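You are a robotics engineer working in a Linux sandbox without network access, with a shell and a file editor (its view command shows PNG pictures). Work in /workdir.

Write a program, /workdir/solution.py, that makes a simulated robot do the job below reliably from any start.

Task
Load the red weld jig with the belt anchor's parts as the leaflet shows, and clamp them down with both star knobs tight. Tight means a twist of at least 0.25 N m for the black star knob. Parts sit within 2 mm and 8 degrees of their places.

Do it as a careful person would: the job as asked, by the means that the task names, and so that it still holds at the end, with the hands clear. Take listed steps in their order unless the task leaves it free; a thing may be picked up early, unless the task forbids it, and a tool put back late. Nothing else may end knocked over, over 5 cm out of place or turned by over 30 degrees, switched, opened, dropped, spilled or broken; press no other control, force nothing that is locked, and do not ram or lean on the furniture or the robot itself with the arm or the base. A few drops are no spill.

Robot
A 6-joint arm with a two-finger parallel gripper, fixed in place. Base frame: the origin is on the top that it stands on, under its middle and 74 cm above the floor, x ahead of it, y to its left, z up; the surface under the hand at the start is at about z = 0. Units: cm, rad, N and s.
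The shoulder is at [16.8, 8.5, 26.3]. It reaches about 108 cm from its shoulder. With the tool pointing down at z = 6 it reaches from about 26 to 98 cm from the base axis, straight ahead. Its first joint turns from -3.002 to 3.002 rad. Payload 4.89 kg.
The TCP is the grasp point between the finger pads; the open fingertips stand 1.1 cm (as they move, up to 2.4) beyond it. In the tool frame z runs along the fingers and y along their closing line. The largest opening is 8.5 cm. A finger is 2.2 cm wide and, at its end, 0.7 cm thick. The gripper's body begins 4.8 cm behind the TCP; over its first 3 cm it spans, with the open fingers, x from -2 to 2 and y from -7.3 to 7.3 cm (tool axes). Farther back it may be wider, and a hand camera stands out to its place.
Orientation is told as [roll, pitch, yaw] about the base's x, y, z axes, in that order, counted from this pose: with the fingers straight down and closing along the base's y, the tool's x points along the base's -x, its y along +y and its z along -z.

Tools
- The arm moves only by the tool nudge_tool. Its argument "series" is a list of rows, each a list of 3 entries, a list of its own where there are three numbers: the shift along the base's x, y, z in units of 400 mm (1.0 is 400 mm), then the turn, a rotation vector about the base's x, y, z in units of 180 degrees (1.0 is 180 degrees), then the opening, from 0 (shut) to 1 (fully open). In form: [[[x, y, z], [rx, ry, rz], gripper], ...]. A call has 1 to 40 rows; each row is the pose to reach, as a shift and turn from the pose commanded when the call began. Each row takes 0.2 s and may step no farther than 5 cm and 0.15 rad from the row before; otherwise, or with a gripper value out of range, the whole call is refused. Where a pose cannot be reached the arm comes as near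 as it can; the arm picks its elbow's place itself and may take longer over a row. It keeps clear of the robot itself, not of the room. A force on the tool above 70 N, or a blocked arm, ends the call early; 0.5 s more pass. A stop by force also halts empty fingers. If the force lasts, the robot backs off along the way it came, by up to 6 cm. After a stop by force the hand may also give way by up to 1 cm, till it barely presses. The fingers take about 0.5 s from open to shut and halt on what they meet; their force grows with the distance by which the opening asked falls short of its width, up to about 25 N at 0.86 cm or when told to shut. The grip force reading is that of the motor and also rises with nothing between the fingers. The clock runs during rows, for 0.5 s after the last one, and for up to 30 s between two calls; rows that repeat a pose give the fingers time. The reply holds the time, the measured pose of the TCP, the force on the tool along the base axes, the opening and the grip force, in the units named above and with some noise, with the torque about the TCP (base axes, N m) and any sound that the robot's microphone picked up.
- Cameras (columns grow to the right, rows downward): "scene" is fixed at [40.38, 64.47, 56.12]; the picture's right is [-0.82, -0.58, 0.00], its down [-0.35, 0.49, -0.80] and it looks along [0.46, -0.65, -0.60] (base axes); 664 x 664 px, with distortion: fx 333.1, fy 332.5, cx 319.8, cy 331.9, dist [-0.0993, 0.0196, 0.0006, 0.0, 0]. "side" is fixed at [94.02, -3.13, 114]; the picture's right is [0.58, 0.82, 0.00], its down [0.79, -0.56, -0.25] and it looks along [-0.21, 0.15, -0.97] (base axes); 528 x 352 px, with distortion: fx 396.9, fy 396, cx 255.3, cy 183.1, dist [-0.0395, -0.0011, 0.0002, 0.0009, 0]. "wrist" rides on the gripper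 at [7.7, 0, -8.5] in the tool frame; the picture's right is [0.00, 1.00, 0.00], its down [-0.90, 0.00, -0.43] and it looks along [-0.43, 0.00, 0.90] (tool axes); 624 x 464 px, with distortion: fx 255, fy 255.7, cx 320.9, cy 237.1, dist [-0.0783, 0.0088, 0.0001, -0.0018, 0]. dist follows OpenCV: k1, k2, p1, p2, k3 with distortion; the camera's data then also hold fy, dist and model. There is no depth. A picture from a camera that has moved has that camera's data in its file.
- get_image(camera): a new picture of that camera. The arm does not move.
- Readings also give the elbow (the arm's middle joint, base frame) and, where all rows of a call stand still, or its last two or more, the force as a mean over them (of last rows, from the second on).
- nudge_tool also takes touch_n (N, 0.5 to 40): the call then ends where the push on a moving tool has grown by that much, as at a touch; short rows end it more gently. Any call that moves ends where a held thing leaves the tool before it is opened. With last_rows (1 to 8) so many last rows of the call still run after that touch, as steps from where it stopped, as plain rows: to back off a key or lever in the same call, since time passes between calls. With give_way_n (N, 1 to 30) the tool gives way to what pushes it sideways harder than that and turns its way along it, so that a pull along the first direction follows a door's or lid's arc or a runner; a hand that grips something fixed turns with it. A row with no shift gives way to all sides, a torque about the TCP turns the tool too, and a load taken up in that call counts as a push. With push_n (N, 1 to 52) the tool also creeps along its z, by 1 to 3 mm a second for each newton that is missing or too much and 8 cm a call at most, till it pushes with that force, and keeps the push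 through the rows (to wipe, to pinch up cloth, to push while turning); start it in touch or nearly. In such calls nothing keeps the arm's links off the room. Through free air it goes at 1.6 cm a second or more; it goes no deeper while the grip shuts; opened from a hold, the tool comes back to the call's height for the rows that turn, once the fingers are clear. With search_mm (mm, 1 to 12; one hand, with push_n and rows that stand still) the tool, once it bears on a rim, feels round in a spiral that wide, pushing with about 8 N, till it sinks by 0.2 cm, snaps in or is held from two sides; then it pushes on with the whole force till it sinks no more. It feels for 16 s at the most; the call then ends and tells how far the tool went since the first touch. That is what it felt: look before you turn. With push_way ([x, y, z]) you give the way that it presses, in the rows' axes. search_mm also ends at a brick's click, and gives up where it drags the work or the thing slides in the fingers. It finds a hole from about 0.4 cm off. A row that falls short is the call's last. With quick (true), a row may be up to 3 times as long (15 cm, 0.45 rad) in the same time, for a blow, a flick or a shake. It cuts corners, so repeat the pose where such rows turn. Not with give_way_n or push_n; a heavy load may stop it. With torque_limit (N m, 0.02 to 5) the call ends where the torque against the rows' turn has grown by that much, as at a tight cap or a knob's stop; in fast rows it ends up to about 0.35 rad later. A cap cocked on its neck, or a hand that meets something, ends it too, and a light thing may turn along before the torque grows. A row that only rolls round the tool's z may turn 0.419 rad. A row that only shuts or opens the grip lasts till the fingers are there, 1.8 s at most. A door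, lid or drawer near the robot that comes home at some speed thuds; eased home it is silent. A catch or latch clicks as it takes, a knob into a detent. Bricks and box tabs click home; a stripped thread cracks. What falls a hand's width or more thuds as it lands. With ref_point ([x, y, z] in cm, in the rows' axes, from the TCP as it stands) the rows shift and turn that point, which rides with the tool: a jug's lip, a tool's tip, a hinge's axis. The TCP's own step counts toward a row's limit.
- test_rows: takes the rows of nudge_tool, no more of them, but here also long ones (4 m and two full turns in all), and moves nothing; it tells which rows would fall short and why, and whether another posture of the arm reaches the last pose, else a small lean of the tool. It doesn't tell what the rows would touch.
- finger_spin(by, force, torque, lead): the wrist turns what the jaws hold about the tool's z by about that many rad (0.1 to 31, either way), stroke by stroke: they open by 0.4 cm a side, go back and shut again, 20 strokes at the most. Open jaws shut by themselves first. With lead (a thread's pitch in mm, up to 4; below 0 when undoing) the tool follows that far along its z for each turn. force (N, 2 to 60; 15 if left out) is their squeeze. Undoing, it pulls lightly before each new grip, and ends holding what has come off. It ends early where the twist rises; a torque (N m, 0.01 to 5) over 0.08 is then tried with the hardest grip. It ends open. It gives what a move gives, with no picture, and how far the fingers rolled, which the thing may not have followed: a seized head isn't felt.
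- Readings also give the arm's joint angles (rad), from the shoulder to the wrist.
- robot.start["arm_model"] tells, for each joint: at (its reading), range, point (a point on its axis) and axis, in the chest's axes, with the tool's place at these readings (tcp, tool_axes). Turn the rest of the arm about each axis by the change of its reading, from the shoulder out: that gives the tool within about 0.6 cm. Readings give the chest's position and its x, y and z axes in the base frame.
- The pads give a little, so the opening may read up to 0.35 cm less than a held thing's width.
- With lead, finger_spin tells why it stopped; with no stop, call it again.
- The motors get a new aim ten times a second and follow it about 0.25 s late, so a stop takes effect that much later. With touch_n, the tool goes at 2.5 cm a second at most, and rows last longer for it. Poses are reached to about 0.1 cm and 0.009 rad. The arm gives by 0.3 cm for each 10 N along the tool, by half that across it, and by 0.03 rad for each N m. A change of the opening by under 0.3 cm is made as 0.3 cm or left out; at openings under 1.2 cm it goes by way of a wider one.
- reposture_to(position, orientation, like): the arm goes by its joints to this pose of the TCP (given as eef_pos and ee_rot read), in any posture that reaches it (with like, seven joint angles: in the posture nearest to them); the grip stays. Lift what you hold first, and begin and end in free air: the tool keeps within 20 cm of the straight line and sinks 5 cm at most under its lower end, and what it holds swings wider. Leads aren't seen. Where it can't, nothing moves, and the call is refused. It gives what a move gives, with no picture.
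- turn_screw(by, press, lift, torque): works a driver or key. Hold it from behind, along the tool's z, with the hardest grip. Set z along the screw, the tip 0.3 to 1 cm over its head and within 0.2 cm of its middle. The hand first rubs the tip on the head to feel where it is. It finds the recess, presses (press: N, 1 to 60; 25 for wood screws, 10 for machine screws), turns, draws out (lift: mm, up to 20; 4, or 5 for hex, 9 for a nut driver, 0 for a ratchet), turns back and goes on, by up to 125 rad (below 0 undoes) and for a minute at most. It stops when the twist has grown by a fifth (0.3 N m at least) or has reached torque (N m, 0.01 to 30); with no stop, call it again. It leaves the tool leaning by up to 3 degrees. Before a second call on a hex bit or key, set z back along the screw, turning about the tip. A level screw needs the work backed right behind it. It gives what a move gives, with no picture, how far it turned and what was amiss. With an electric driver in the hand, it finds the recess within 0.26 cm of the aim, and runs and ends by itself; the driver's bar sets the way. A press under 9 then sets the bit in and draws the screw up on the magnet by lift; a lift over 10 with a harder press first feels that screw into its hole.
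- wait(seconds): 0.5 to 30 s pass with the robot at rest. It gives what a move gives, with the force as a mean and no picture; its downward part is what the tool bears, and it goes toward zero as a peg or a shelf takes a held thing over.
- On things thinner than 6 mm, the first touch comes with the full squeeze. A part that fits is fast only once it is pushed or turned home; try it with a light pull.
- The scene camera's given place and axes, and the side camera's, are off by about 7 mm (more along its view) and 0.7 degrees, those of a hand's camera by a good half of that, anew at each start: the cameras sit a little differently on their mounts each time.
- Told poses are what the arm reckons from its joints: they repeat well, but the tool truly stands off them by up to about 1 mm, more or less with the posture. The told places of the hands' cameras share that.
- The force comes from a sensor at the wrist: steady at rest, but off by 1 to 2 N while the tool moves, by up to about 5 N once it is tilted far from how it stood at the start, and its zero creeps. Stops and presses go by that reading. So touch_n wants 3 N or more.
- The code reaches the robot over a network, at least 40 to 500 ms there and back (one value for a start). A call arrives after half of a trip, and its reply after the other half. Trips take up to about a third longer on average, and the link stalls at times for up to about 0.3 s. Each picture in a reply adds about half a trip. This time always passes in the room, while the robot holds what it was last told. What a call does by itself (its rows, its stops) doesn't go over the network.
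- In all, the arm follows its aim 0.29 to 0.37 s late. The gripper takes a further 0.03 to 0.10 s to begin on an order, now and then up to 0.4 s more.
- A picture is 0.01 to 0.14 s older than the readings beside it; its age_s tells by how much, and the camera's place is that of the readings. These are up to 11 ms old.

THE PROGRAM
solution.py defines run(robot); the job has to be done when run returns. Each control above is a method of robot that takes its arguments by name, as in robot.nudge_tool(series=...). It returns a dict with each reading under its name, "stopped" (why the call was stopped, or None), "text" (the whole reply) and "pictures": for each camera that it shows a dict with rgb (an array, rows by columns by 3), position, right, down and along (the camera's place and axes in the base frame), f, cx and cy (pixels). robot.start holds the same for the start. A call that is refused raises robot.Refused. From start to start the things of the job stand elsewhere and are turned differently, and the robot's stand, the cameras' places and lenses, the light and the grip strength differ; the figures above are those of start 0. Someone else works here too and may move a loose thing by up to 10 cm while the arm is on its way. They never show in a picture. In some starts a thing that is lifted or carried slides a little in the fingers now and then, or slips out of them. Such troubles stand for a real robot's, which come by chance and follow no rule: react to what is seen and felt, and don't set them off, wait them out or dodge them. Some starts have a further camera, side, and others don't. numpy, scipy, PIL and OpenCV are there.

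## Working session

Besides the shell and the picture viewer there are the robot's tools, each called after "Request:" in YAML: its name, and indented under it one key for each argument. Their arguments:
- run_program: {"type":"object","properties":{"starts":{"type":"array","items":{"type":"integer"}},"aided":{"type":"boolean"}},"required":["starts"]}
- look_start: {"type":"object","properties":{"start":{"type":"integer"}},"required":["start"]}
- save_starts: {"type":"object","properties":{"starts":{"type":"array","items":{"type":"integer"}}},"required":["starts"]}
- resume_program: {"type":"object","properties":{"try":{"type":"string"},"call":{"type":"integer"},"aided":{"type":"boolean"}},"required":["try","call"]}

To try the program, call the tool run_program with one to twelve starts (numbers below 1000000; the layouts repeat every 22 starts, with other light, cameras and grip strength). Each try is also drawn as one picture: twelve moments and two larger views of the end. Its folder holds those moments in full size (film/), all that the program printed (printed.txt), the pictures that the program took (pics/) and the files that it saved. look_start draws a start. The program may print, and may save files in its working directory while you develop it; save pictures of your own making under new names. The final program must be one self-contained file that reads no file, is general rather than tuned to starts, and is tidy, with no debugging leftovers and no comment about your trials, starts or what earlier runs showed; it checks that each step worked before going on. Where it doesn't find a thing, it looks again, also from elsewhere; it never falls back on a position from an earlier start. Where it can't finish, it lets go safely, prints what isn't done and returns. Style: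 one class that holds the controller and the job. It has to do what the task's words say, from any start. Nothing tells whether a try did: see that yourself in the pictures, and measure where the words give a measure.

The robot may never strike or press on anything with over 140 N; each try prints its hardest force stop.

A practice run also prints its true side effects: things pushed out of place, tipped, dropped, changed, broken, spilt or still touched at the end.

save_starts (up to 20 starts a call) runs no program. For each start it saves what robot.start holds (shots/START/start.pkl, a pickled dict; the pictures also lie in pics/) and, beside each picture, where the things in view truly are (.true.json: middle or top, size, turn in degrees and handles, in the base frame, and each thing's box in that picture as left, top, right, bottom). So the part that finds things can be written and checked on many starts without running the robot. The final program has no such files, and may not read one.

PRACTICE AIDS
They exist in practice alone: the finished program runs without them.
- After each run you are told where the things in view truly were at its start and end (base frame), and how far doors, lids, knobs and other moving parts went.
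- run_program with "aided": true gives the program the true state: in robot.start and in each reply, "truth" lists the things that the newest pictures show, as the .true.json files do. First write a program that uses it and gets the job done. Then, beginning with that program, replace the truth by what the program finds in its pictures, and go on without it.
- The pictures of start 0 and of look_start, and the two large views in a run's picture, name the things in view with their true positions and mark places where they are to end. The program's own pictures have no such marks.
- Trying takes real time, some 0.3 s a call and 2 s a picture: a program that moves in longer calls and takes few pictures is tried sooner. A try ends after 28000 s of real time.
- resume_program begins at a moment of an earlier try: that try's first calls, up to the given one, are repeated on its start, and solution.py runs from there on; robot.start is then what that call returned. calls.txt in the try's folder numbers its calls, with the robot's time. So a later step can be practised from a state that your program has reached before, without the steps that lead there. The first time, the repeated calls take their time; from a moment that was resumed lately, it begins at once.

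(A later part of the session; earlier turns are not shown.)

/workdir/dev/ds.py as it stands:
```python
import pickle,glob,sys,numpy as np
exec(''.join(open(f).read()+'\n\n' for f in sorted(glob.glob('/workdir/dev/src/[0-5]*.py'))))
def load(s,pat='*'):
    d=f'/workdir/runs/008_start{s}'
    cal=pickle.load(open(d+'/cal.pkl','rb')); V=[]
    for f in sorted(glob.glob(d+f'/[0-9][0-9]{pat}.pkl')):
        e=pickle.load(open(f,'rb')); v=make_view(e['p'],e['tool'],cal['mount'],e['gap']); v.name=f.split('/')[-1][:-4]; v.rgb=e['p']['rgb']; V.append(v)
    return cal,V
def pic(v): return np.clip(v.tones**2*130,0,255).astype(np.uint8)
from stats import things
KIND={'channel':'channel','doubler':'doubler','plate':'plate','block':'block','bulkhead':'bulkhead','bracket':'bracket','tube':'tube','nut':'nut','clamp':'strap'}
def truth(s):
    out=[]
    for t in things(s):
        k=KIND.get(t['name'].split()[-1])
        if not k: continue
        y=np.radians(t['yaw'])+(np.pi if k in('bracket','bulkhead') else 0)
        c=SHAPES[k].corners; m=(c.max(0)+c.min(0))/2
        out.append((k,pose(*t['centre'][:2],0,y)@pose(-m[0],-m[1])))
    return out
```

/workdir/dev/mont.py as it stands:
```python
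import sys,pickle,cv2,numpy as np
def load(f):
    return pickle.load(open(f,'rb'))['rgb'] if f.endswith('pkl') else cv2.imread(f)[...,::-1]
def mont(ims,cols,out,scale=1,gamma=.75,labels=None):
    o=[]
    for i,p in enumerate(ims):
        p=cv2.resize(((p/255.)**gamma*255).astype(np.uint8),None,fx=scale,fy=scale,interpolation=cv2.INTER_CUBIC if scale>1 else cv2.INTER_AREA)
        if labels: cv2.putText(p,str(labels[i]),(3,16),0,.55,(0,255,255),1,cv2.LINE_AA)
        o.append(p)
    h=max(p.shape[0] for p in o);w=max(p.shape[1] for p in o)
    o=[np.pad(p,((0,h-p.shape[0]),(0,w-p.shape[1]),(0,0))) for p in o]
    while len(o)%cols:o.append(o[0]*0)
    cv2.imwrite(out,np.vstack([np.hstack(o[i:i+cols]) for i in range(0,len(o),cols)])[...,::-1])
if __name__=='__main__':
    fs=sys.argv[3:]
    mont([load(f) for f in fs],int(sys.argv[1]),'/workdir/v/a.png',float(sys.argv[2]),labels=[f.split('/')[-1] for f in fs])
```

```bash
cd /workdir/dev; python3 sm.py '042_start9[89]' | grep -v "lower True calls [2-4] \|spin \| park$\|seat knob" | cut -c1-200; cat src/45_detect.py src/47_fallen.py
```

```text
== 042_start98 [558 t1765 r1948] END
  23  | find 19 -> 19 min 0.40
  44 1 block | SLIP block in jig [41.63 19.75 6.55]
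  46 1 block | SETBACK Setback('the block slipped from the fingers')
  54 1 block | find ['block'] -> [('block', [77.3, 65.7], 0.84)]
  61 1 block | SLIP block in jig [41.7 21.17 6.42]
  63 1 block | SETBACK Setback('the block slipped from the fingers')
  71 1 block | find ['block'] -> [('block', [76.9, 66.5], 0.85)]
  76 1 block | ! SHORT by [ 0.02 -0.01 0.54] F [0.5, -2.4, 7.5] bow: [39.21, 22.6, 40.29] joints allow a turn about the tool's z of: [3.142, -2.793] chest position: [-0.01, -0.01, 26.31] chest axes: [
  78 1 block | SLIP block in jig [42.33 22.14 5.88]
  80 1 block | SETBACK Setback('the block slipped from the fingers')
  88 1 block | find ['block'] -> [('block', [76.8, 67.0], 0.89)]
  95 1 block | SLIP block in jig [40.36 22.55 9.41]
  97 1 block | SETBACK Setback('the block slipped from the fingers')
  105 1 block | find ['block'] -> [('block', [75.8, 65.6], 0.84)]
  154 4 bracket | SLIP bracket in jig [33.83 0.28 11.61]
  156 4 bracket | SETBACK Setback('the bracket slipped from the fingers')
  164 4 bracket | find ['bracket'] -> [('bracket', [85.1, 44.7], 0.72, 'DOWN', [-0.0, -1.0, -0.0])]
  180 4 bracket | find ['bracket'] -> [('bracket', [80.0, 27.3], 0.67, 'DOWN', [1.0, -0.0, -0.0])]
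  189 4 bracket | SETBACK Setback('the fingers did not close on the bracket')
  193 4 bracket | find ['bracket', 'bulkhead', 'nut'] -> [('nut', [76.2, 33.2], 0.77), ('bulkhead', [85.3, 35.9], 0.72), ('bracket', [80.7, 29.1], 0.6, 'DOWN', [1.0, -0.0, -0.0])]
  195 4 bracket | SETBACK Setback('things round the bracket have moved')
  204 4 bracket | SETBACK Setback('the fingers did not close on the bracket')
  208 4 bracket | find ['bracket', 'bulkhead', 'nut', 'knob'] -> [('nut', [76.2, 33.2], 0.78), ('bulkhead', [85.3, 35.9], 0.74), ('knob', [94.7, 36.6], 0.76), ('bracket', [81.4, 30.7], 0.6, 'DOWN', [1
  224 4 bracket | find ['bracket'] -> [('bracket', [79.8, 26.7], 0.59, 'DOWN', [1.0, -0.0, -0.0])]
  240 4 bracket | find ['bracket'] -> [('bracket', [81.1, 27.4], 0.74)]
  249 4 bracket | hold bracket sup 0.77 d [0.13 0.03 0.49] [ 0. -1.1 0.3] gap 0.25
  290 6 bulkhead | lower False calls 10 left 0.59 aside [ 0.04 -0.1 ]
  293 6 bulkhead | hold bulkhead sup 0.79 d [-0. -0. 0.55] [-0. -0.3 -0. ] gap 0.25
  349 10 nut | SLIP nut in jig [-19.41 -9.76 11.58]
  351 10 nut | SETBACK Setback('the nut slipped from the fingers')
  359 10 nut | find ['nut'] -> [('nut', [53.4, -3.2], 0.72)]
  381 11 nut | SLIP nut in jig [13.6 0.02 13.08]
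  383 11 nut | SETBACK Setback('the nut slipped from the fingers')
  391 11 nut | find ['nut'] -> [('nut', [72.3, 29.5], 0.75)]
  492 17 knob | find ['knob'] -> [('knob', [46.2, -2.4], 0.75)]
  534 18 knob | find ['knob'] -> [('knob', [68.8, 42.7], 0.76)]
  min {'seen': 0.56, 'hold': 0.56, 'seat': 0.73}
== 042_start99 [348 t1102 r1197] END
  23  | find 19 -> 19 min 0.43
  95 4 bracket | find ['bracket'] -> [('bracket', [41.9, -12.7], 0.59)]
  230 13 nut | SETBACK Setback('things round the nut have moved')
  324 18 knob | find ['knob'] -> [('knob', [45.7, 2.6], 0.71)]
  min {'seen': 0.52, 'hold': 0.53, 'seat': 0.66}
LEAST_MERIT, SURE_MERIT, SURE_AGAIN, SURE_FALLEN, SURE_OUTLINE = 0.3, 0.35, 0.38, 0.45, 0.65


def find_leaflet(view, near, tint):
    """The leaflet's place near a given one, from its pale margin against the wood, or None."""
    slope = [(0.5 * t, 0.87 * t) for t in np.linspace(1, 28, 10)]
    along = np.linspace(-20, 20, 15)
    on = [(x, 0.3, 0.5) for x in along] + [(s * 20.4, *at) for s in SIDES for at in slope]
    off = [(x, -1, 0) for x in along] + [(s * 22.4, *at) for s in SIDES for at in [(-1, 0), (0, 0), *slope]]
    guesses = [near @ pose(x, y, 0, yaw) for x in range(-16, 17) for y in np.arange(-9.8, 10, 0.7)
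               for yaw in np.arange(-0.35, 0.36, 0.035)]
    points = np.array([apply(guess, on + off) for guess in guesses], np.float32)
    level, red, blue = cv2.split(view.colours - np.float32([np.median(view.colours[view.free, 0]), *tint]))
    paper = np.where((blue - red > 0.15) & (red < 0) & (level > -0.4), 1, -1) * view.free
    votes = sample(paper, pixels(view, points))
    merit = votes[:, :len(on)].sum(1) - votes[:, len(on):].sum(1)
    place, support = fit_place([view], LEAFLET, guesses[merit.argmax()], (8, 6, 4, 3, 2, 2), spread=(2, 2, 0.1))
    return place if support > 0.25 else None


def ramp(values, low, high):
    return np.clip((values - low) / (high - low), 0, 1)


def silhouette(view, body, place):
    return outline(view, body.solids, inv(view.camera) @ place) > 0


def grown(mask, width):
    return cv2.dilate(mask.astype(np.uint8), np.ones((2 * width + 1,) * 2, np.uint8)) > 0


def read_bench(view, tint, jig, fixtures):
    """Notes where the view shows the bench top, and how much each pixel there looks like a part."""
    view.fixtures = fixtures
    covered = outline(view, [BENCH], inv(view.camera) @ jig) == 0
    for body, place in fixtures:
        covered |= silhouette(view, body, place)
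    covered = covered.astype(np.uint8)
    centres, radii = arm_spheres(joints_for(view.tool, False))
    for centre, radius in zip(apply(inv(view.camera), centres), radii):
        if centre[2] > radius + 4:
            ball = centre + 1.15 * radius * unit(rod(0, 0, 1, -0.6, 0.6).corners)
            fill(covered, project(view, ball), 1)
    view.bench = view.free & ~grown(covered, 2)
    level, red, blue = cv2.split(view.colours - np.float32([0, *tint]))
    wooden = view.bench & (abs(red) < 0.07) & (abs(blue) < 0.09)
    for _ in range(3):
        sums = cv2.resize(np.dstack([level * wooden, wooden]), None, fx=1 / 4, fy=1 / 4, interpolation=cv2.INTER_AREA)
        sums = cv2.GaussianBlur(sums, (0, 0), 3) + 0.02 * cv2.GaussianBlur(sums, (0, 0), 12) + 1e-9
        shade = level - cv2.resize(sums[..., 0] / sums[..., 1], level.shape[::-1])
        wooden &= shade > -0.17
    copper = ramp(red, 0.07, 0.2) * ramp(blue + 1.8 * red, -0.15, 0.05)
    yellow = ramp(-blue, 0.12, 0.35) * (1 - copper) * ramp(shade, -1.9, -1.3)
    plain = (1 - copper) * (1 - yellow)
    neutral = ramp(blue - red, 0.08, 0.28)
    glare = 0.8 * ramp(shade, 0.14, 0.3)
    view.looks = {
        "copper": np.maximum(copper, glare * (1 - yellow) * (1 - neutral)),
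        "yellow": np.maximum(yellow, glare * (1 - copper) * (1 - neutral) * ramp(-blue, 0, 0.1)),
        "ring": plain * np.maximum(neutral, ramp(-shade, 0.5, 0.9)) * cv2.dilate(neutral * ramp(shade, -1.2, -0.7), np.ones((9, 9))),
        "steel": plain * np.maximum(neutral, 0.7 * ramp(-shade, 0.1, 0.45)) * ramp(shade, -2.2, -1.0),
        "black": plain * np.maximum(neutral * ramp(-shade, 0.1, 0.5), ramp(-shade, 0.35, 0.9))}


def coloured(kind, place):
    """The part's colour and the shape that shows it: a standing tube's side only mirrors the bench."""
    if kind == "tube" and place[2, 2] > 0.9:
        return Record(colour="ring", body=TUBE_TOP)
    return Record(colour=COLOURS[kind], body=SHAPES[kind])


def best_overlays(view, kind, rest, evidence, blob):
    """Slides the part's outline over a blob at each yaw: the best few as (gain, place)."""
    body = coloured(kind, rest).body
    corners = apply(rest, body.corners)
    height = corners[:, 2].mean()
    period = 2 * np.pi / (REPEATS[kind] if rest[2, 2] > 0.9 else 1)
    count = int(period * min(norm(corners[:, :2], axis=1).max(), 7) / 0.65) or 1
    rows, columns = np.nonzero(blob)
    anchor = on_plane(view, [columns.mean(), rows.mean()], height)
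    found = []
    for yaw in np.arange(count) * period / count:
        place = pose(*anchor[:2], 0, yaw) @ rest
        outlines = [pixels(view, apply(place, solid.corners)) for solid in body.solids]
        corner = np.floor(np.vstack(outlines).min(0))
        size = (np.vstack(outlines).max(0) - corner + 2).astype(int)
        if size.max() > 600:
            continue
        template = np.zeros(size[::-1], np.float32)
        for uv in outlines:
            fill(template, uv - corner, 1)
        if template.sum() > 4 * len(rows):
            continue
        low = np.array([columns.min(), rows.min()]) - size * 2 // 3
        span = np.array([np.ptp(columns), np.ptp(rows)]) + size * 4 // 3 + 2
        window = cv2.warpAffine(evidence, np.float32([[1, 0, -low[0]], [0, 1, -low[1]]]), span)
        _, gain, _, at = cv2.minMaxLoc(cv2.matchTemplate(window, template, cv2.TM_CCORR))
        middle = on_plane(view, pixels(view, anchor) + low + at - corner, height)
        found.append((gain, pose(*middle[:2], 0, yaw) @ rest))
    peaks = [each for k, each in enumerate(found) if each[0] >= max(found[k - 1][0], found[(k + 1) % len(found)][0])]
    return sorted(peaks, key=lambda each: -each[0])[:4]


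def propose(view, kinds, taken, toppled):
    """Rough (kind, place) guesses for the blobs that no known part accounts for."""
    tries = [(kind, rest) for kind in kinds
             for rest in [np.eye(4), *[lying(kind, down) for down, _ in TOPPLES[kind] if toppled]]]
    guesses = []
    for colour in sorted({coloured(*each).colour for each in tries}):
        evidence = np.float32((2 * view.looks[colour] - 1) * (view.bench & ~taken))
        for _ in range(3):
            solid = cv2.morphologyEx(np.uint8(evidence > 0.1), cv2.MORPH_OPEN, np.ones((3, 3), np.uint8))
            count, labels, stats, middles = cv2.connectedComponentsWithStats(solid)
            for label in range(1, count):
                per_cm = view.focal / apply(inv(view.camera), on_plane(view, middles[label], 1))[2]
                if per_cm < 3.5 or stats[label, cv2.CC_STAT_AREA] < 1.3 * per_cm ** 2:
                    continue
                found = [(gain, kind, place) for kind, rest in tries if coloured(kind, rest).colour == colour
                         for gain, place in best_overlays(view, kind, rest, evidence, labels == label)]
                if not found:
                    evidence[labels == label] = 0
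                    continue
                most, kind, place = max(found, key=lambda each: each[0])
                guesses += [each[1:] for each in found if each[0] >= 0.75 * most]
                evidence[grown(silhouette(view, SHAPES[kind], place), 2)] = 0
    return guesses


def in_sight(view, body, place, taken):
    """The share of the body's edges that the view shows against the bare bench."""
    points = apply(inv(view.camera) @ place, body.points)
    return np.mean(sample(view.bench & ~taken, project(view, points)) & (points[:, 2] > 3))


def likeness(view, kind, place, taken):
    """How well the part's outline fits a blob of its colour, from 0 to 1."""
    mask = silhouette(view, SHAPES[kind], place)
    width = int(0.5 * view.focal / norm(place[:3, 3] - view.camera[:3, 3]))
    inside = silhouette(view, coloured(kind, place).body, place) & view.bench & ~taken
    around = grown(mask, width + 2) & ~grown(mask, 1) & view.bench & ~taken
    looks = view.looks[coloured(kind, place).colour]
    return looks[inside].sum() / (inside.sum() + 3) - looks[around].sum() / (around.sum() + 3)


def covered_by(view, parts):
    mask = np.zeros(view.free.shape, bool)
    for part in parts:
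        mask |= silhouette(view, SHAPES[part.kind], part.place)
    return grown(mask, 2)


def same_place(kind, one, other, slack=0.7):
    """Whether two poses put the part's body and its holes in the same place, the same way up."""
    body = SHAPES[kind]
    marks = np.vstack([body.corners, body.points[body.rims]])
    return abs(one[2, 2] - other[2, 2]) < 0.5 and cdist(apply(one, marks), apply(other, marks)).min(1).max() < slack


def overlap(one, other):
    """Whether two parts would share the same room."""
    return norm((one.place - other.place)[:2, 3]) < 1.5 or any(
        distance(SHAPES[a.kind].planes, apply(inv(a.place) @ b.place, SHAPES[b.kind].points)).min() < -0.1
        for a, b in ((one, other), (other, one)))


def hole_evidence(views, body, place):
    """Above zero where the views show the body's holes in their places, below where they show none."""
    votes = []
    for view in views:
        relative = inv(view.camera) @ place
        index = visible_edges(view, body, relative)[0]
        if body.rims[index].any():
            _, _, offset, strength = match_edges(view, body, relative, index[body.rims[index]], 2)
            votes += list(strength * np.exp(-(offset / 1.1) ** 2) - 0.35)
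    return sum(votes) / (len(votes) + 8)


def examine(views, taken, kind, place):
    """Fits a guess to the views that show it: the part with its merit, or None if none shows it."""
    body = SHAPES[kind]
    shares = np.array([in_sight(view, body, place, mask) for view, mask in zip(views, taken)])
    if shares.max() < 0.45:
        return None
    seeing = [(view, mask) for view, mask, share in zip(views, taken, shares) if share > 0.3]

    def match(at):
        return np.average([likeness(view, kind, at, mask) for view, mask in seeing], weights=shares[shares > 0.3])

    if match(place) < 0.2:
        return Record(kind=kind, place=place, merit=0.0)
    covers = views[0].fixtures
    place, support = fit_place([view for view, _ in seeing], body, place, covers=covers)
    if len(seeing) > 1:
        support = np.mean([fit_place([view], body, place, (2, 1.5), covers, (0.1, 0.1, 0.02))[1]
                           for view, _ in seeing])
    merit = support * match(place)
    holes = hole_evidence([view for view, _ in seeing], body, place)
    return Record(kind=kind, place=place, merit=merit, rank=merit * shares.sum() ** 0.15 * (1 + 0.4 * holes))


def find_parts(views, wanted, known, toppled):
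    """Seeks parts of the wanted kinds (a list with repeats) beside the known ones; if toppled, in any way up."""
    taken = [covered_by(view, known) for view in views]
    guesses = []
    for view, mask in zip(views, taken):
        for kind, place in propose(view, sorted(set(wanted)), mask, toppled):
            if not any(kind == other and same_place(kind, place, at) for other, at in guesses):
                guesses.append((kind, place))
    candidates = [examine(views, taken, *guess) for guess in guesses]
    candidates = [part for part in candidates if part and part.merit > LEAST_MERIT]
    wanted, found = list(wanted), []
    for part in sorted(candidates, key=lambda part: -part.rank):
        if part.kind in wanted and not any(overlap(part, other) for other in found + known):
            wanted.remove(part.kind)
            found.append(part)
    return found


def is_gone(view, part, others):
    """Whether the view shows the part's place without the part."""
    body, taken = SHAPES[part.kind], covered_by(view, others)
    return (in_sight(view, body, part.place, taken) > 0.7 and norm((view.camera - part.place)[:3, 3]) < 45
            and likeness(view, part.kind, part.place, taken) < 0.25
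            and fit_place([view], body, part.place, (2, 1.5), view.fixtures, (0.1, 0.1, 0.02))[1] < 0.4)


def fit_hold(view, mount, grip):
    """The held part's pose in the tool's frame, and how well the view bears it out."""
    body, pivot = SHAPES[grip.kind], np.array([0, 0, fingertip(grip.width) - 0.6])

    def shown(hold):
        return visible_edges(view, body, inv(mount) @ hold)[1].sum() + 1

    def best_fit(slides, reaches, spread):
        fits, usual = [], shown(grip.hold)
        for start in (moved(grip.hold, slide, pivot) for slide in slides):
            x, support = fit_edges([view], body, lambda x: [inv(mount) @ moved(start, x, pivot)], spread, reaches)
            hold = moved(start, x, pivot)
            holes = hole_evidence([view], body, view.tool @ hold) if grip.kind == "channel" else 0
            rank = support * min(1.8 * shown(hold) / usual, 1) + 0.5 * holes
            fits.append(Record(hold=hold, support=support, holes=holes, rank=rank))
        return max(fits, key=lambda fit: fit.rank)

    kept = best_fit([(0, y, 0, 0, 0, 0) for y in (0, -0.15, 0.15)], (4, 3, 2, 2, 1.5),
                    (0.1, 0.1, 0.025, 0.003, 0.004, 0.005))
    slides = [*product((-0.35, 0, 0.35), (0, 0.4), (-0.15, 0, 0.15))]
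    if kept.support < 0.6 or (grip.kind == "channel" and kept.holes < 0.2):
        slides += product((-0.8, 0, 0.8), (0, 0.8), (-0.4, -0.2, 0, 0.2, 0.4))
        along = unit(np.cross(Y, grip.hold[:3, 2]))
        extent = apply(grip.hold, body.corners) @ along
        slides += [(*-shift * along[::2], pitch) for shift in np.arange(extent.min(), extent.max(), 0.6)
                   for pitch in (-0.07, 0, 0.07) if abs(shift) > 0.9]
    slid = best_fit([(x, 0, z, 0, pitch, 0) for x, z, pitch in slides], (6, 4, 3, 2, 2, 1.5),
                    (0.3, 0.15, 0.3, 0.005, 0.1, 0.02))
    best = slid if slid.rank > kept.rank + 0.15 else kept
    return best.hold, best.support


def fit_seat(view, kind, place, covers):
    """How far (x, y, z, yaw) a loaded part stands off its place, and how well the view bears that out."""
    def fit(start):
        return fit_edges([view], SHAPES[kind], lambda x: [inv(view.camera) @ pose(*x[:3]) @ start @ pose(yaw=x[3])],
                         (0.1, 0.1, 0.1, 0.05), (4, 3, 2, 2, 1.5), covers)

    yaws = np.arange(6) * np.pi / 18 if kind == "knob" else [0]
    return max((fit(place @ pose(yaw=yaw)) for yaw in yaws), key=lambda each: each[1])
# ----------------------------------------------------------------------------------------------
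# Finding a part that has fallen on other things and may lie in any way
# ----------------------------------------------------------------------------------------------

def strange_edges(view, covers):
    """The view's sharp edges that none of the known things accounts for, as doubled directions."""
    doubled = ((cv2.Scharr(view.tones, -1, 1, 0) + 1j * cv2.Scharr(view.tones, -1, 0, 1)) ** 2).sum(2)
    slope = np.sqrt(doubled)
    sharpness = ramp(cv2.morphologyEx(abs(slope), cv2.MORPH_TOPHAT, np.ones((5, 5))), 0.4, 1.2)
    crest = cv2.Canny(np.int16(100 * slope.real), np.int16(100 * slope.imag), 50, 70, L2gradient=True) > 0
    known = np.uint8(grown(~view.free | silhouette(view, *view.fixtures[1]), 2))
    for body, place in covers:
        relative = inv(view.camera) @ place
        index = visible_edges(view, body, relative)[0]
        ends = [project(view, apply(relative, body.points[index] + s * 0.3 * body.tangents[index])) for s in SIDES]
        cv2.polylines(known, np.int32(np.rint(np.stack(ends, 1))), False, 1, 3)
    return doubled / (abs(doubled) + 1e-6) * sharpness * crest * (known == 0)


def blurred(edges, width):
    return cv2.GaussianBlur(edges.real, (0, 0), width) + 1j * cv2.GaussianBlur(edges.imag, (0, 0), width)


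@lru_cache(maxsize=None)
def sketch(kind):
    """Some edge samples and inner points of a part round its middle, and how the samples show from each side."""
    body, chance = SHAPES[kind], np.random.default_rng(0)
    middle, sides = body.corners.mean(0), unit(chance.normal(size=(400, 3)))
    weights = []
    for eye in middle + 27 * sides:
        one, two = (((eye - body.points) * normals).sum(1) > 0 for normals in (body.one, body.two))
        weights.append(((one != two) + 0.6 * (one & two & body.sharp)) * ~hidden(body.planes, body.lifted, eye))
    some = chance.permutation(len(body.points))[:200]
    inner = np.vstack([(solid.corners + solid.corners.mean(0)) / 2 for solid in body.solids])[:40]
    return Record(middle=middle, size=norm(np.ptp(body.corners, axis=0)), sides=sides, inner=inner - middle,
                  weights=np.float32(weights)[:, some], points=np.float32(body.points[some] - middle),
                  tangents=np.float32(body.tangents[some]))


def sketch_scores(view, edges, kind, turns, spots):
    """For many poses of a part, how well it lies along the given edges, and how much of it has its colour."""
    lines, to_camera = sketch(kind), inv(view.camera)
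    turns, spots = np.float32(to_camera[:3, :3] @ turns), np.float32(apply(to_camera, spots))[:, None]
    weights = lines.weights[((spots @ turns)[:, 0] @ lines.sides.T).argmin(1)]
    points, along, inner = (each @ turns.transpose(0, 2, 1) for each in (lines.points, lines.tangents, lines.inner))
    points += spots
    way = along[..., :2] - points[..., :2] / points[..., 2:] * along[..., 2:]
    way = (way[..., 0] - 1j * way[..., 1]) ** 2
    agreement = -(sample(edges, project(view, points)) * way).real / (abs(way) + 0.1)
    return ((agreement * weights).sum(1) / weights.sum(1) ** 0.5,
            sample(view.looks[COLOURS[kind]], project(view, inner + spots)).mean(1))


def likely_spots(views, edges, kind, around):
    """The few points round a given one where all the views show the most edges beside the part's colour."""
    size = sketch(kind).size
    grid = around * [1, 1, 0] + np.mgrid[-13:13:0.4, -13:13:0.4, 0.5:10:0.4].reshape(3, -1).T
    uvs = np.array([pixels(view, grid) for view in views])
    clues = [abs(blurred(each, 2)) * cv2.dilate(view.looks[COLOURS[kind]], np.ones((5, 5)))
             for view, each in zip(views, edges)]
    odds = np.array([sample(cv2.GaussianBlur(clue, (0, 0), 2.5 * size), uv) for clue, uv in zip(clues, uvs)])
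    for _ in range(6):
        best = (odds + 0.002).prod(0).argmax()
        odds *= 1 - 0.8 * np.exp(-(norm(uvs - uvs[:, best, None], axis=2) / (10 + 5 * size)) ** 2)
        yield grid[best]


def likely_poses(views, edges, kind, spot):
    """A few poses of the part near a spot that lie along the given edges, bred from a swarm of random ones."""
    lines, chance = sketch(kind), np.random.default_rng(0)
    spots = spot + chance.normal(size=(8000, 3)) * (0.3 + 0.1 * lines.size)
    turns = Rotation.random(len(spots), chance).as_matrix()
    for blur, count in zip(np.geomspace(2 + 0.3 * lines.size, 1.2, 9), np.geomspace(400, 6, 9).astype(int)):
        along, tinted = np.mean([sketch_scores(view, blurred(each, blur), kind, turns, spots)
                                 for view, each in zip(views, edges)], 0)
        order = np.argsort(-along * (tinted + 0.1))
        cells = np.round(np.column_stack([spots, 1.5 * turns[..., 2], abs(turns[..., 0])])[order] / 0.8)
        best = order[np.sort(np.unique(cells, axis=0, return_index=True)[1])[:count]]
        parents = np.resize(best, 2500)
        jumps = chance.normal(size=(len(parents), 6)) * chance.uniform(0.2, 1, (len(parents), 1)) * blur
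        jumps[:len(best)] = 0
        spots = spots[parents] + 0.08 * jumps[:, :3]
        turns = Rotation.from_rotvec(0.3 / lines.size * jumps[:, 3:]).as_matrix() @ turns[parents]
    return [twist([*at, *rotation_vector(turn)]) @ pose(*-lines.middle) for turn, at in zip(turns, spots[:len(best)])]


def find_fallen(views, kind, around, covers):
    """The likeliest pose of a part round a point, resting on the known things or the bench, and its merit."""
    body, edges = SHAPES[kind], [strange_edges(view, covers) for view in views]

    def judged(guess):
        place, support = fit_place(views, body, guess, covers=covers, spread=[1] * 3 + [0.3] * 3)
        if kind in REVERSIBLE and place[2, 2] < 0:
            place = place @ moved(np.eye(4), [0, 0, 0, np.pi, 0, 0], sketch(kind).middle)
        points = apply(place, body.points)
        gaps = np.min([points[:, 2], *(distance(cover.planes, apply(inv(at), points)) for cover, at in covers)], 0)
        new = not any(cover is body and same_place(kind, place, at) for cover, at in covers)
        return place, support * np.exp(-6 * np.mean(gaps < -0.15)) * (new and gaps.min() < 0.3)

    return max((judged(guess) for spot in likely_spots(views, edges, kind, around)
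                for guess in likely_poses(views, edges, kind, spot)), key=lambda each: each[1])
```

```bash
cd /workdir/runs/042_start110; ls | grep -i "o2[02]\|o19" ; ls pics | sed -n 1,200p | grep -i "19[0-9]\|20[01]" | head -20; cat /workdir/dev/src/40_vision.py
```

```text
o201_fall0.jpg
o201_fall1.jpg
o201_fall2.jpg
o201_fall3.jpg
o222_fall0.jpg
o222_fall1.jpg
o222_fall2.jpg
o222_fall3.jpg
190_wrist.json
190_wrist.png
195_wrist.json
195_wrist.png
197_wrist.json
197_wrist.png
# ----------------------------------------------------------------------------------------------
# Pictures
# ----------------------------------------------------------------------------------------------

def camera_pose(picture):
    frame = np.eye(4)
    axes = np.array([picture["right"], picture["down"], picture["along"]], float).T
    frame[:3, :3] = Rotation.from_matrix(axes).as_matrix()
    frame[:3, 3] = picture["position"]
    return frame


def make_view(picture, tool, mount, gap):
    """A hand-camera picture without its distortion, with the pixels that the hand leaves free."""
    rgb = np.asarray(picture["rgb"])
    size = (int(rgb.shape[1] * 1.14), int(rgb.shape[0] * 1.1))
    focal, centre = float(picture["f"]), np.array(size) / 2
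    lens = np.array([[focal, 0, picture["cx"]], [0, picture.get("fy", focal), picture["cy"]], [0, 0, 1]])
    ideal = np.array([[focal, 0, centre[0]], [0, focal, centre[1]], [0, 0, 1]])
    u, v = cv2.initUndistortRectifyMap(lens, np.array(picture.get("dist", np.zeros(5)), float), None,
                                       ideal, size, cv2.CV_32FC1)
    image = cv2.remap(rgb, u, v, cv2.INTER_CUBIC, borderMode=cv2.BORDER_REPLICATE).astype(np.float32)
    framed = (u > 2) & (v > 2) & (u < rgb.shape[1] - 3) & (v < rgb.shape[0] - 3)
    view = Record(tool=tool, camera=tool @ mount, focal=focal, centre=centre, framed=framed, gap=gap,
                  hand=hand_shape(round(max(gap, 0.0), 1)))
    fingers = outline(view, view.hand.solids[:-1], inv(mount))
    view.free = framed & (cv2.dilate(fingers, np.ones((15, 15), np.uint8)) == 0)
    level = np.median(image[view.free])
    view.tones = cv2.GaussianBlur(np.sqrt((image + 2) / (level + 2)), (0, 0), 0.6)
    red, green, blue = cv2.split(np.log(cv2.GaussianBlur(image, (0, 0), 0.9) + 6))
    view.colours = np.dstack([green, red - green, blue - green])
    return view


def project(view, points):
    """Pixels of points that are given in the camera's frame."""
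    return points[..., :2] / np.maximum(points[..., 2:], 0.5) * view.focal + view.centre


def pixels(view, points):
    return project(view, apply(inv(view.camera), points))


def on_plane(view, uv, height):
    """Where the rays through these pixels meet the level plane at this height."""
    uv = np.asarray(uv, float)
    rays = np.concatenate([(uv - view.centre) / view.focal, np.ones_like(uv[..., :1])], -1)
    rays = rays @ view.camera[:3, :3].T
    eye = view.camera[:3, 3]
    return eye + rays * (height - eye[2]) / np.minimum(rays[..., 2:], -1e-3)


def sample(image, uv):
    """The image's nearest values at these pixels, zero outside it."""
    u, v = np.rint(uv[..., 0]).astype(int), np.rint(uv[..., 1]).astype(int)
    inside = (u >= 0) & (v >= 0) & (u < image.shape[1]) & (v < image.shape[0])
    values = image[v * inside, u * inside]
    values[~inside] = 0
    return values


def fill(canvas, uv, value):
    hull = cv2.convexHull(np.rint(np.clip(uv, -60000, 60000) * 16).astype(np.int32))
    cv2.fillConvexPoly(canvas, hull, value, cv2.LINE_8, 4)


def outline(view, solids, relative):
    """The mask of solids whose pose in the camera's frame is given."""
    mask = np.zeros(view.framed.shape, np.uint8)
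    for solid in solids:
        corners = apply(relative, solid.corners)
        ends = np.array([corners[list(edge[:2])] for edge in solid.edges])
        cut = ends[(ends[:, 0, 2] > 1) != (ends[:, 1, 2] > 1)]
        share = (1 - cut[:, :1, 2]) / (cut[:, 1:, 2] - cut[:, :1, 2])
        points = np.vstack([corners[corners[:, 2] > 1], cut[:, 0] + share * (cut[:, 1] - cut[:, 0])])
        if len(points) > 2:
            fill(mask, project(view, points), 1)
    return mask


def visible_edges(view, body, relative, covers=()):
    """The body's edge samples that show in the view, and their weights (contours count most).

    relative is the body's pose in the camera's frame; covers are other things, as (shape, pose).
    """
    eye = inv(relative)[:3, 3]
    sight = eye - body.points
    one, two = (sight * body.one).sum(1) > 0, (sight * body.two).sum(1) > 0
    points = apply(relative, body.points)
    shown = ((one != two) | (one & two & body.sharp)) & (points[:, 2] > 3)
    index = np.nonzero(shown & sample(view.framed, project(view, points)))[0]
    place = view.camera @ relative
    blockers = [(body.planes, np.eye(4)), (view.hand.planes[:-1] - [0, 0, 0, 0.06], inv(view.tool) @ place)]
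    blockers += [(cover.planes, inv(at) @ place) for cover, at in covers]
    for planes, frame in blockers:
        if len(index):
            index = index[~hidden(planes, apply(frame, body.lifted[index]), apply(frame, eye))]
    return index, np.where(one != two, 1.0, 0.6)[index]


def match_edges(view, body, relative, index, reach):
    """Seeks the picture's edge beside each sample: its pixel, normal, offset and strength."""
    uv = project(view, apply(relative, body.points[index]))
    along = unit(project(view, apply(relative, body.points[index] + 0.05 * body.tangents[index])) - uv)
    normal = along[:, ::-1] * [-1, 1]
    steps = np.arange(-reach - 1, reach + 1.01, 0.5)
    line = uv[:, None] + steps[:, None] * normal[:, None]
    profile = sum(cv2.remap(view.tones, (line + k * along[:, None]).astype(np.float32), None,
                            cv2.INTER_LINEAR) for k in (-1, 0, 1)) / 3
    slope = norm(profile[:, 2:] - profile[:, :-2], axis=2)
    before, here, after = slope[:, :-2], slope[:, 1:-1], slope[:, 2:]
    steps = steps[2:-2]
    merit = ((here > before) & (here >= after)) * np.minimum(here, 0.25) * np.exp(-(steps / reach) ** 2)
    best = np.arange(len(index)), merit.argmax(1)
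    curve = np.minimum(before[best] - 2 * here[best] + after[best], -1e-6)
    offset = steps[best[1]] + 0.25 * (before[best] - after[best]) / curve
    offset = np.where(merit[best] > 0, offset, reach)
    strength = np.minimum(here[best] / 0.06, 1) ** 2 * (merit[best] > 0)
    return uv + offset[:, None] * normal, normal, offset, strength


def fit_edges(views, body, relatives, spread, reaches, covers=()):
    """Fits a body's edges to the views.

    relatives(x) gives the body's pose in each view's camera frame, and x starts at zero with the
    given spread. Returns x and the share of the visible edges that the pictures bear out.
    """
    x, prior = np.zeros(len(spread)), np.diag(2 / np.array(spread, float) ** 2)
    support = 0.0
    for turn, reach in enumerate(reaches):
        frames = relatives(x)
        nudged = [relatives(x + 1e-4 * axis) for axis in np.eye(len(x))]
        if turn % 3 == 0:
            shown = [visible_edges(view, body, frame, covers) for view, frame in zip(views, frames)]
        rows = []
        for k, (view, (index, weight)) in enumerate(zip(views, shown)):
            if len(index) > 5:
                found, normal, offset, strength = match_edges(view, body, frames[k], index, reach)
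                misses = [((project(view, apply(each[k], body.points[index])) - found) * normal).sum(1)
                          for each in nudged]
                rows.append(np.column_stack([offset, strength, weight, (misses + offset).T / 1e-4]))
        if not rows:
            return x, 0.0
        rows = np.vstack(rows)
        (offset, strength, weight), slopes = rows[:, :3].T, rows[:, 3:]
        step = np.zeros(len(x))
        for scale in (0.8, 0.5, 0.35, 0.35):
            trust = strength * weight / (1 + ((slopes @ step - offset) / (scale * reach)) ** 2) ** 2
            step = np.linalg.solve(slopes.T @ (trust[:, None] * slopes) + prior,
                                   slopes.T @ (trust * offset) - prior @ x)
        x = x + step
        support = np.average(strength * np.exp(-((slopes @ step - offset) / 1.1) ** 2), weights=weight)
    return x, support


def fit_place(views, body, place, reaches=(4, 3, 2, 2, 1.5, 1.5), covers=(), spread=(1, 1, 0.3)):
    """Refines a body's place: x, y and yaw, or with a spread of six numbers in every way."""
    axes = np.eye(6)[[0, 1, 5] if len(spread) == 3 else slice(6)]
    pivot, cameras = apply(place, body.corners.mean(0)), [inv(view.camera) for view in views]

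    def relatives(x):
        at = moved(place, x @ axes, pivot)
        return [camera @ at for camera in cameras]

    x, support = fit_edges(views, body, relatives, spread, reaches, covers)
    return moved(place, x @ axes, pivot), support


def wood_tint(view):
    """The bench top's two colour ratios: the commonest yellowish ones within the arm's reach."""
    rows, columns = np.nonzero(view.free[::3, ::3])
    places = on_plane(view, np.column_stack([columns, rows]) * 3, 0)
    tints = view.colours[rows * 3, columns * 3, 1:][norm(places[:, :2] - SHOULDER[:2], axis=1) < 100]
    warmth = tints[:, 0] - tints[:, 1]
    return np.median(tints[warmth > 0.8 * np.percentile(warmth, 85)], axis=0)


def find_jig(view, tint):
    """The jig's place from its red plate, or None."""
    redness = (view.colours[..., 1:] - tint).sum(2)
    red = ((redness > 0.22) & (view.colours[..., 2] - tint[1] > 0.08) & view.free).astype(np.uint8)
    red = cv2.morphologyEx(red, cv2.MORPH_OPEN, np.ones((3, 3), np.uint8))
    found = []
    for contour in cv2.findContours(red, cv2.RETR_EXTERNAL, cv2.CHAIN_APPROX_NONE)[0]:
        if len(contour) < 60:
            continue
        rim = on_plane(view, contour[:, 0], 1.3)[:, :2].astype(np.float32)
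        middle, (a, b), angle = cv2.minAreaRect(rim)
        if abs(max(a, b) - 30) < 4 and abs(min(a, b) - 18.8) < 4:
            for turn in (0, np.pi):
                guess = pose(*middle, 0, np.radians(angle + 90 * (b > a)) + turn) @ pose(0, 0.6)
                found.append(fit_place([view], JIG, guess, (6, 5, 4, 3, 2, 2, 1.5), spread=(3, 3, 0.3)))
    place, support = max(found, key=lambda each: each[1], default=(None, 0))
    return place if support > 0.35 else None


def calibrate(views, mount, jig):
    """Fits the camera's place on the hand, together with the jig's, to views from all sides."""
    def relatives(x):
        return [inv(view.tool @ mount @ twist(x[:6])) @ jig @ pose(x[6], x[7], 0, x[8]) for view in views]

    x, support = fit_edges(views, JIG, relatives, [0.4] * 3 + [0.01] * 3 + [2, 2, 0.1],
                           (12, 9, 7, 5, 4, 3, 2, 2, 1.5, 1.5))
    return mount @ twist(x[:6]), jig @ pose(x[6], x[7], 0, x[8]), support
```

```bash
cd /workdir/runs/042_start110; python3 -c "
import cv2,numpy as np
a=[cv2.resize(cv2.imread(f'o222_fall{i}.jpg'),None,fx=.5,fy=.5,interpolation=cv2.INTER_AREA) for i in range(4)]
cv2.imwrite('/tmp/m.jpg',np.vstack([np.hstack(a[:2]),np.hstack(a[2:])]))"; ls /workdir/dev/*.py | tr '\n' ' '; grep -l "def load_view\|def getview\|def view_of" /workdir/dev/*.py
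```

```text
/workdir/dev/ba.py /workdir/dev/base.py /workdir/dev/col.py /workdir/dev/collect.py /workdir/dev/crop.py /workdir/dev/d7.py /workdir/dev/det.py /workdir/dev/det2.py /workdir/dev/det3.py /workdir/dev/draw.py /workdir/dev/ds.py /workdir/dev/fake.py /workdir/dev/fall.py /workdir/dev/fish.py /workdir/dev/fitdims.py /workdir/dev/fitjig.py /workdir/dev/fitknob.py /workdir/dev/fitparts.py /workdir/dev/leaf.py /workdir/dev/leaf2.py /workdir/dev/leaf3.py /workdir/dev/mont.py /workdir/dev/mos.py /workdir/dev/plan0.py /workdir/dev/plan1.py /workdir/dev/plan2.py /workdir/dev/probe_drop.py /workdir/dev/probe_tail.py /workdir/dev/recal.py /workdir/dev/res.py /workdir/dev/rp.py /workdir/dev/slab.py /workdir/dev/sm.py /workdir/dev/stats.py /workdir/dev/t1.py /workdir/dev/t10.py /workdir/dev/t11.py /workdir/dev/t12.py /workdir/dev/t13.py /workdir/dev/t14.py /workdir/dev/t15.py /workdir/dev/t16.py /workdir/dev/t17.py /workdir/dev/t18.py /workdir/dev/t19.py /workdir/dev/t2.py /workdir/dev/t20.py /workdir/dev/t21.py /workdir/dev/t22.py /workdir/dev/t23.py /workdir/dev/t24.py /workdir/dev/t25.py /workdir/dev/t26.py /workdir/dev/t27.py /workdir/dev/t28.py /workdir/dev/t29.py /workdir/dev/t3.py /workdir/dev/t30.py /workdir/dev/t31.py /workdir/dev/t32.py /workdir/dev/t4.py /workdir/dev/t40.py /workdir/dev/t41.py /workdir/dev/t42.py /workdir/dev/t43.py /workdir/dev/t44.py /workdir/dev/t45.py /workdir/dev/t46.py /workdir/dev/t47.py /workdir/dev/t48.py /workdir/dev/t49.py /workdir/dev/t5.py /workdir/dev/t50.py /workdir/dev/t51.py /workdir/dev/t52.py /workdir/dev/t53.py /workdir/dev/t54.py /workdir/dev/t55.py /workdir/dev/t56.py /workdir/dev/t57.py /workdir/dev/t58.py /workdir/dev/t59.py /workdir/dev/t6.py /workdir/dev/t60.py /workdir/dev/t61.py /workdir/dev/t62.py /workdir/dev/t63.py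 /workdir/dev/t64.py /workdir/dev/t65.py /workdir/dev/t66.py /workdir/dev/t67.py /workdir/dev/t68.py /workdir/dev/t7.py /workdir/dev/t8.py /workdir/dev/t9.py /workdir/dev/top1.py /workdir/dev/util.py 
```

View /tmp/m.jpg

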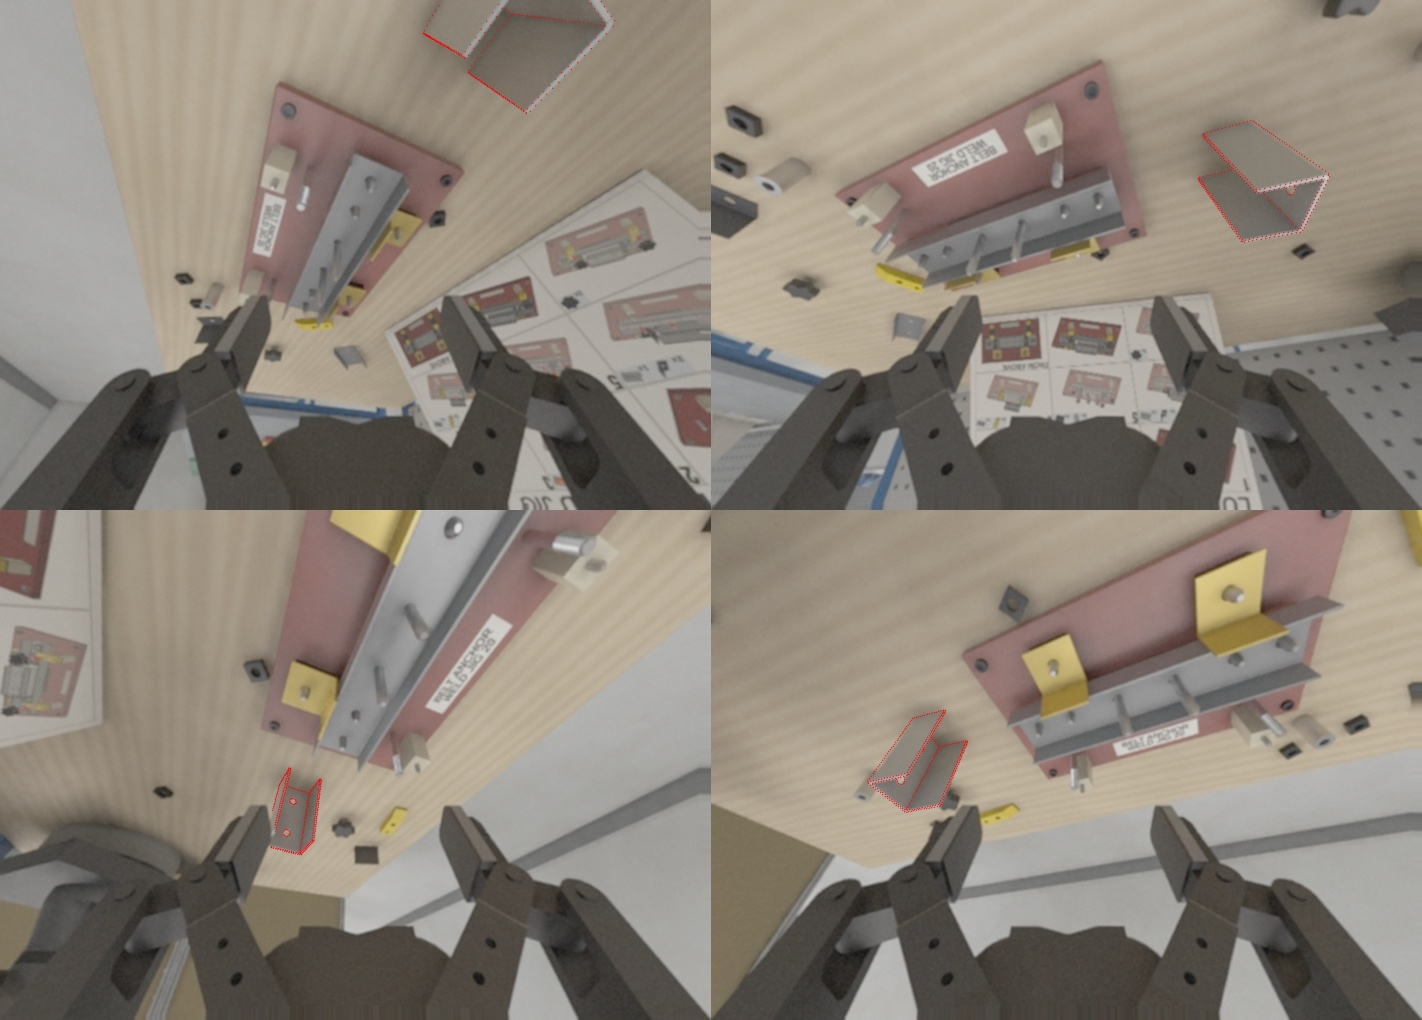

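```bash
cd /workdir/runs; grep -H "find \[" */log.txt | grep -E "\('(doubler|plate|channel)', \[[^]]*\], [0-9.]+, 'DOWN'" | sed -E 's/\[[0-9]+ t[0-9]+ r[0-9]+\]//' | cut -c1-220 | head -40; echo; grep -H "SLIP" */log.txt | awk '{print $5}' | sort | uniq -c; cat /workdir/dev/rp.py | head -40
```

```text
042_start110/log.txt:   find ['doubler'] -> [('doubler', [42.2, 9.0], 0.49, 'DOWN', [-0.0, 1.0, -0.0])]

     17 block
     15 bracket
     10 bulkhead
      2 channel
      4 doubler
      7 knob
     12 nut
      4 plate
      5 strap
      4 tube
from ds import *
import json,os
from mont import mont
class U(pickle.Unpickler):
    def find_class(s,m,n): return super().find_class(m,n)
class Run:
    def __init__(s,name):
        s.d=glob.glob(f'/workdir/runs/{name}')[0]; s.calls=[int(os.path.basename(f)[1:-4]) for f in sorted(glob.glob(s.d+'/v[0-9]*.pkl'))]
        s.pics=sorted(f for f in glob.glob(s.d+'/pics/*_wrist.png') if '/000_' not in f)
        if len(s.pics)!=len(s.calls):
            import re
            extra=[int(c)+1 for c in re.findall(r'\[(\d+) [^\]]*\]   reopen',open(s.d+'/log.txt').read())]
            if len(s.pics)==len(s.calls)+len(extra): s.pics=[p for p,c in zip(s.pics,sorted(s.calls+extra)) if c not in extra]
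        s.states={int(f.split('_c')[-1][:-4]):f for f in glob.glob(s.d+'/st*.pkl')}
    def state(s,call): return Record(**pickle.load(open(s.states[max([c for c in s.states if c<=call] or [min(s.states)])],'rb')))
    def view(s,call,bench=True):
        e=pickle.load(open(s.d+'/v%03d.pkl'%call,'rb')); st=s.state(call)
        if 'p' in e: p=e['p']
        else:
            f=s.pics[len(s.pics)-len(s.calls)+s.calls.index(call)]; p=json.load(open(f[:-4]+'.json')); p['rgb']=cv2.imread(f)[...,::-1].copy()
        v=make_view(p,e['tool'],st.mount,e['gap']); v.e=e
        if bench: read_bench(v,st.tint,st.jig,[(JIG,st.jig),(EASEL,st.leaflet),(STAND,np.eye(4))])
        return v
def over(v,items,centre=None,half=70,scale=3):
    im=cv2.resize(np.clip(v.tones*150,0,255).astype(np.uint8),None,fx=scale,fy=scale,interpolation=cv2.INTER_CUBIC)
    for k,pl in items:
        rel=inv(v.camera)@pl; b=SHAPES[k] if isinstance(k,str) else k
        for q in project(v,apply(rel,b.points[visible_edges(v,b,rel)[0]])): cv2.circle(im,tuple(np.rint((q+.5)*scale-.5).astype(int)),1,(255,0,0),-1)
    if centre is None: return im
    c=(pixels(v,np.array(centre,float))*scale).astype(int); h=half*scale; im=cv2.copyMakeBorder(im,h,h,h,h,0); c=np.clip(c,0,np.array(im.shape[1::-1])-2*h)
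    return im[c[1]:c[1]+2*h,c[0]:c[0]+2*h]
def show(ims,cols=4,scale=1): mont(ims,cols,'/workdir/v/a.png',scale,gamma=1)
def desc(p): return '%s %s yaw %.0f down %s m%.2f'%(p.kind,p.place[:2,3].round(1),57.3*yaw_of(p.place),(-p.place[2,:3]).round(1),p.merit)
```

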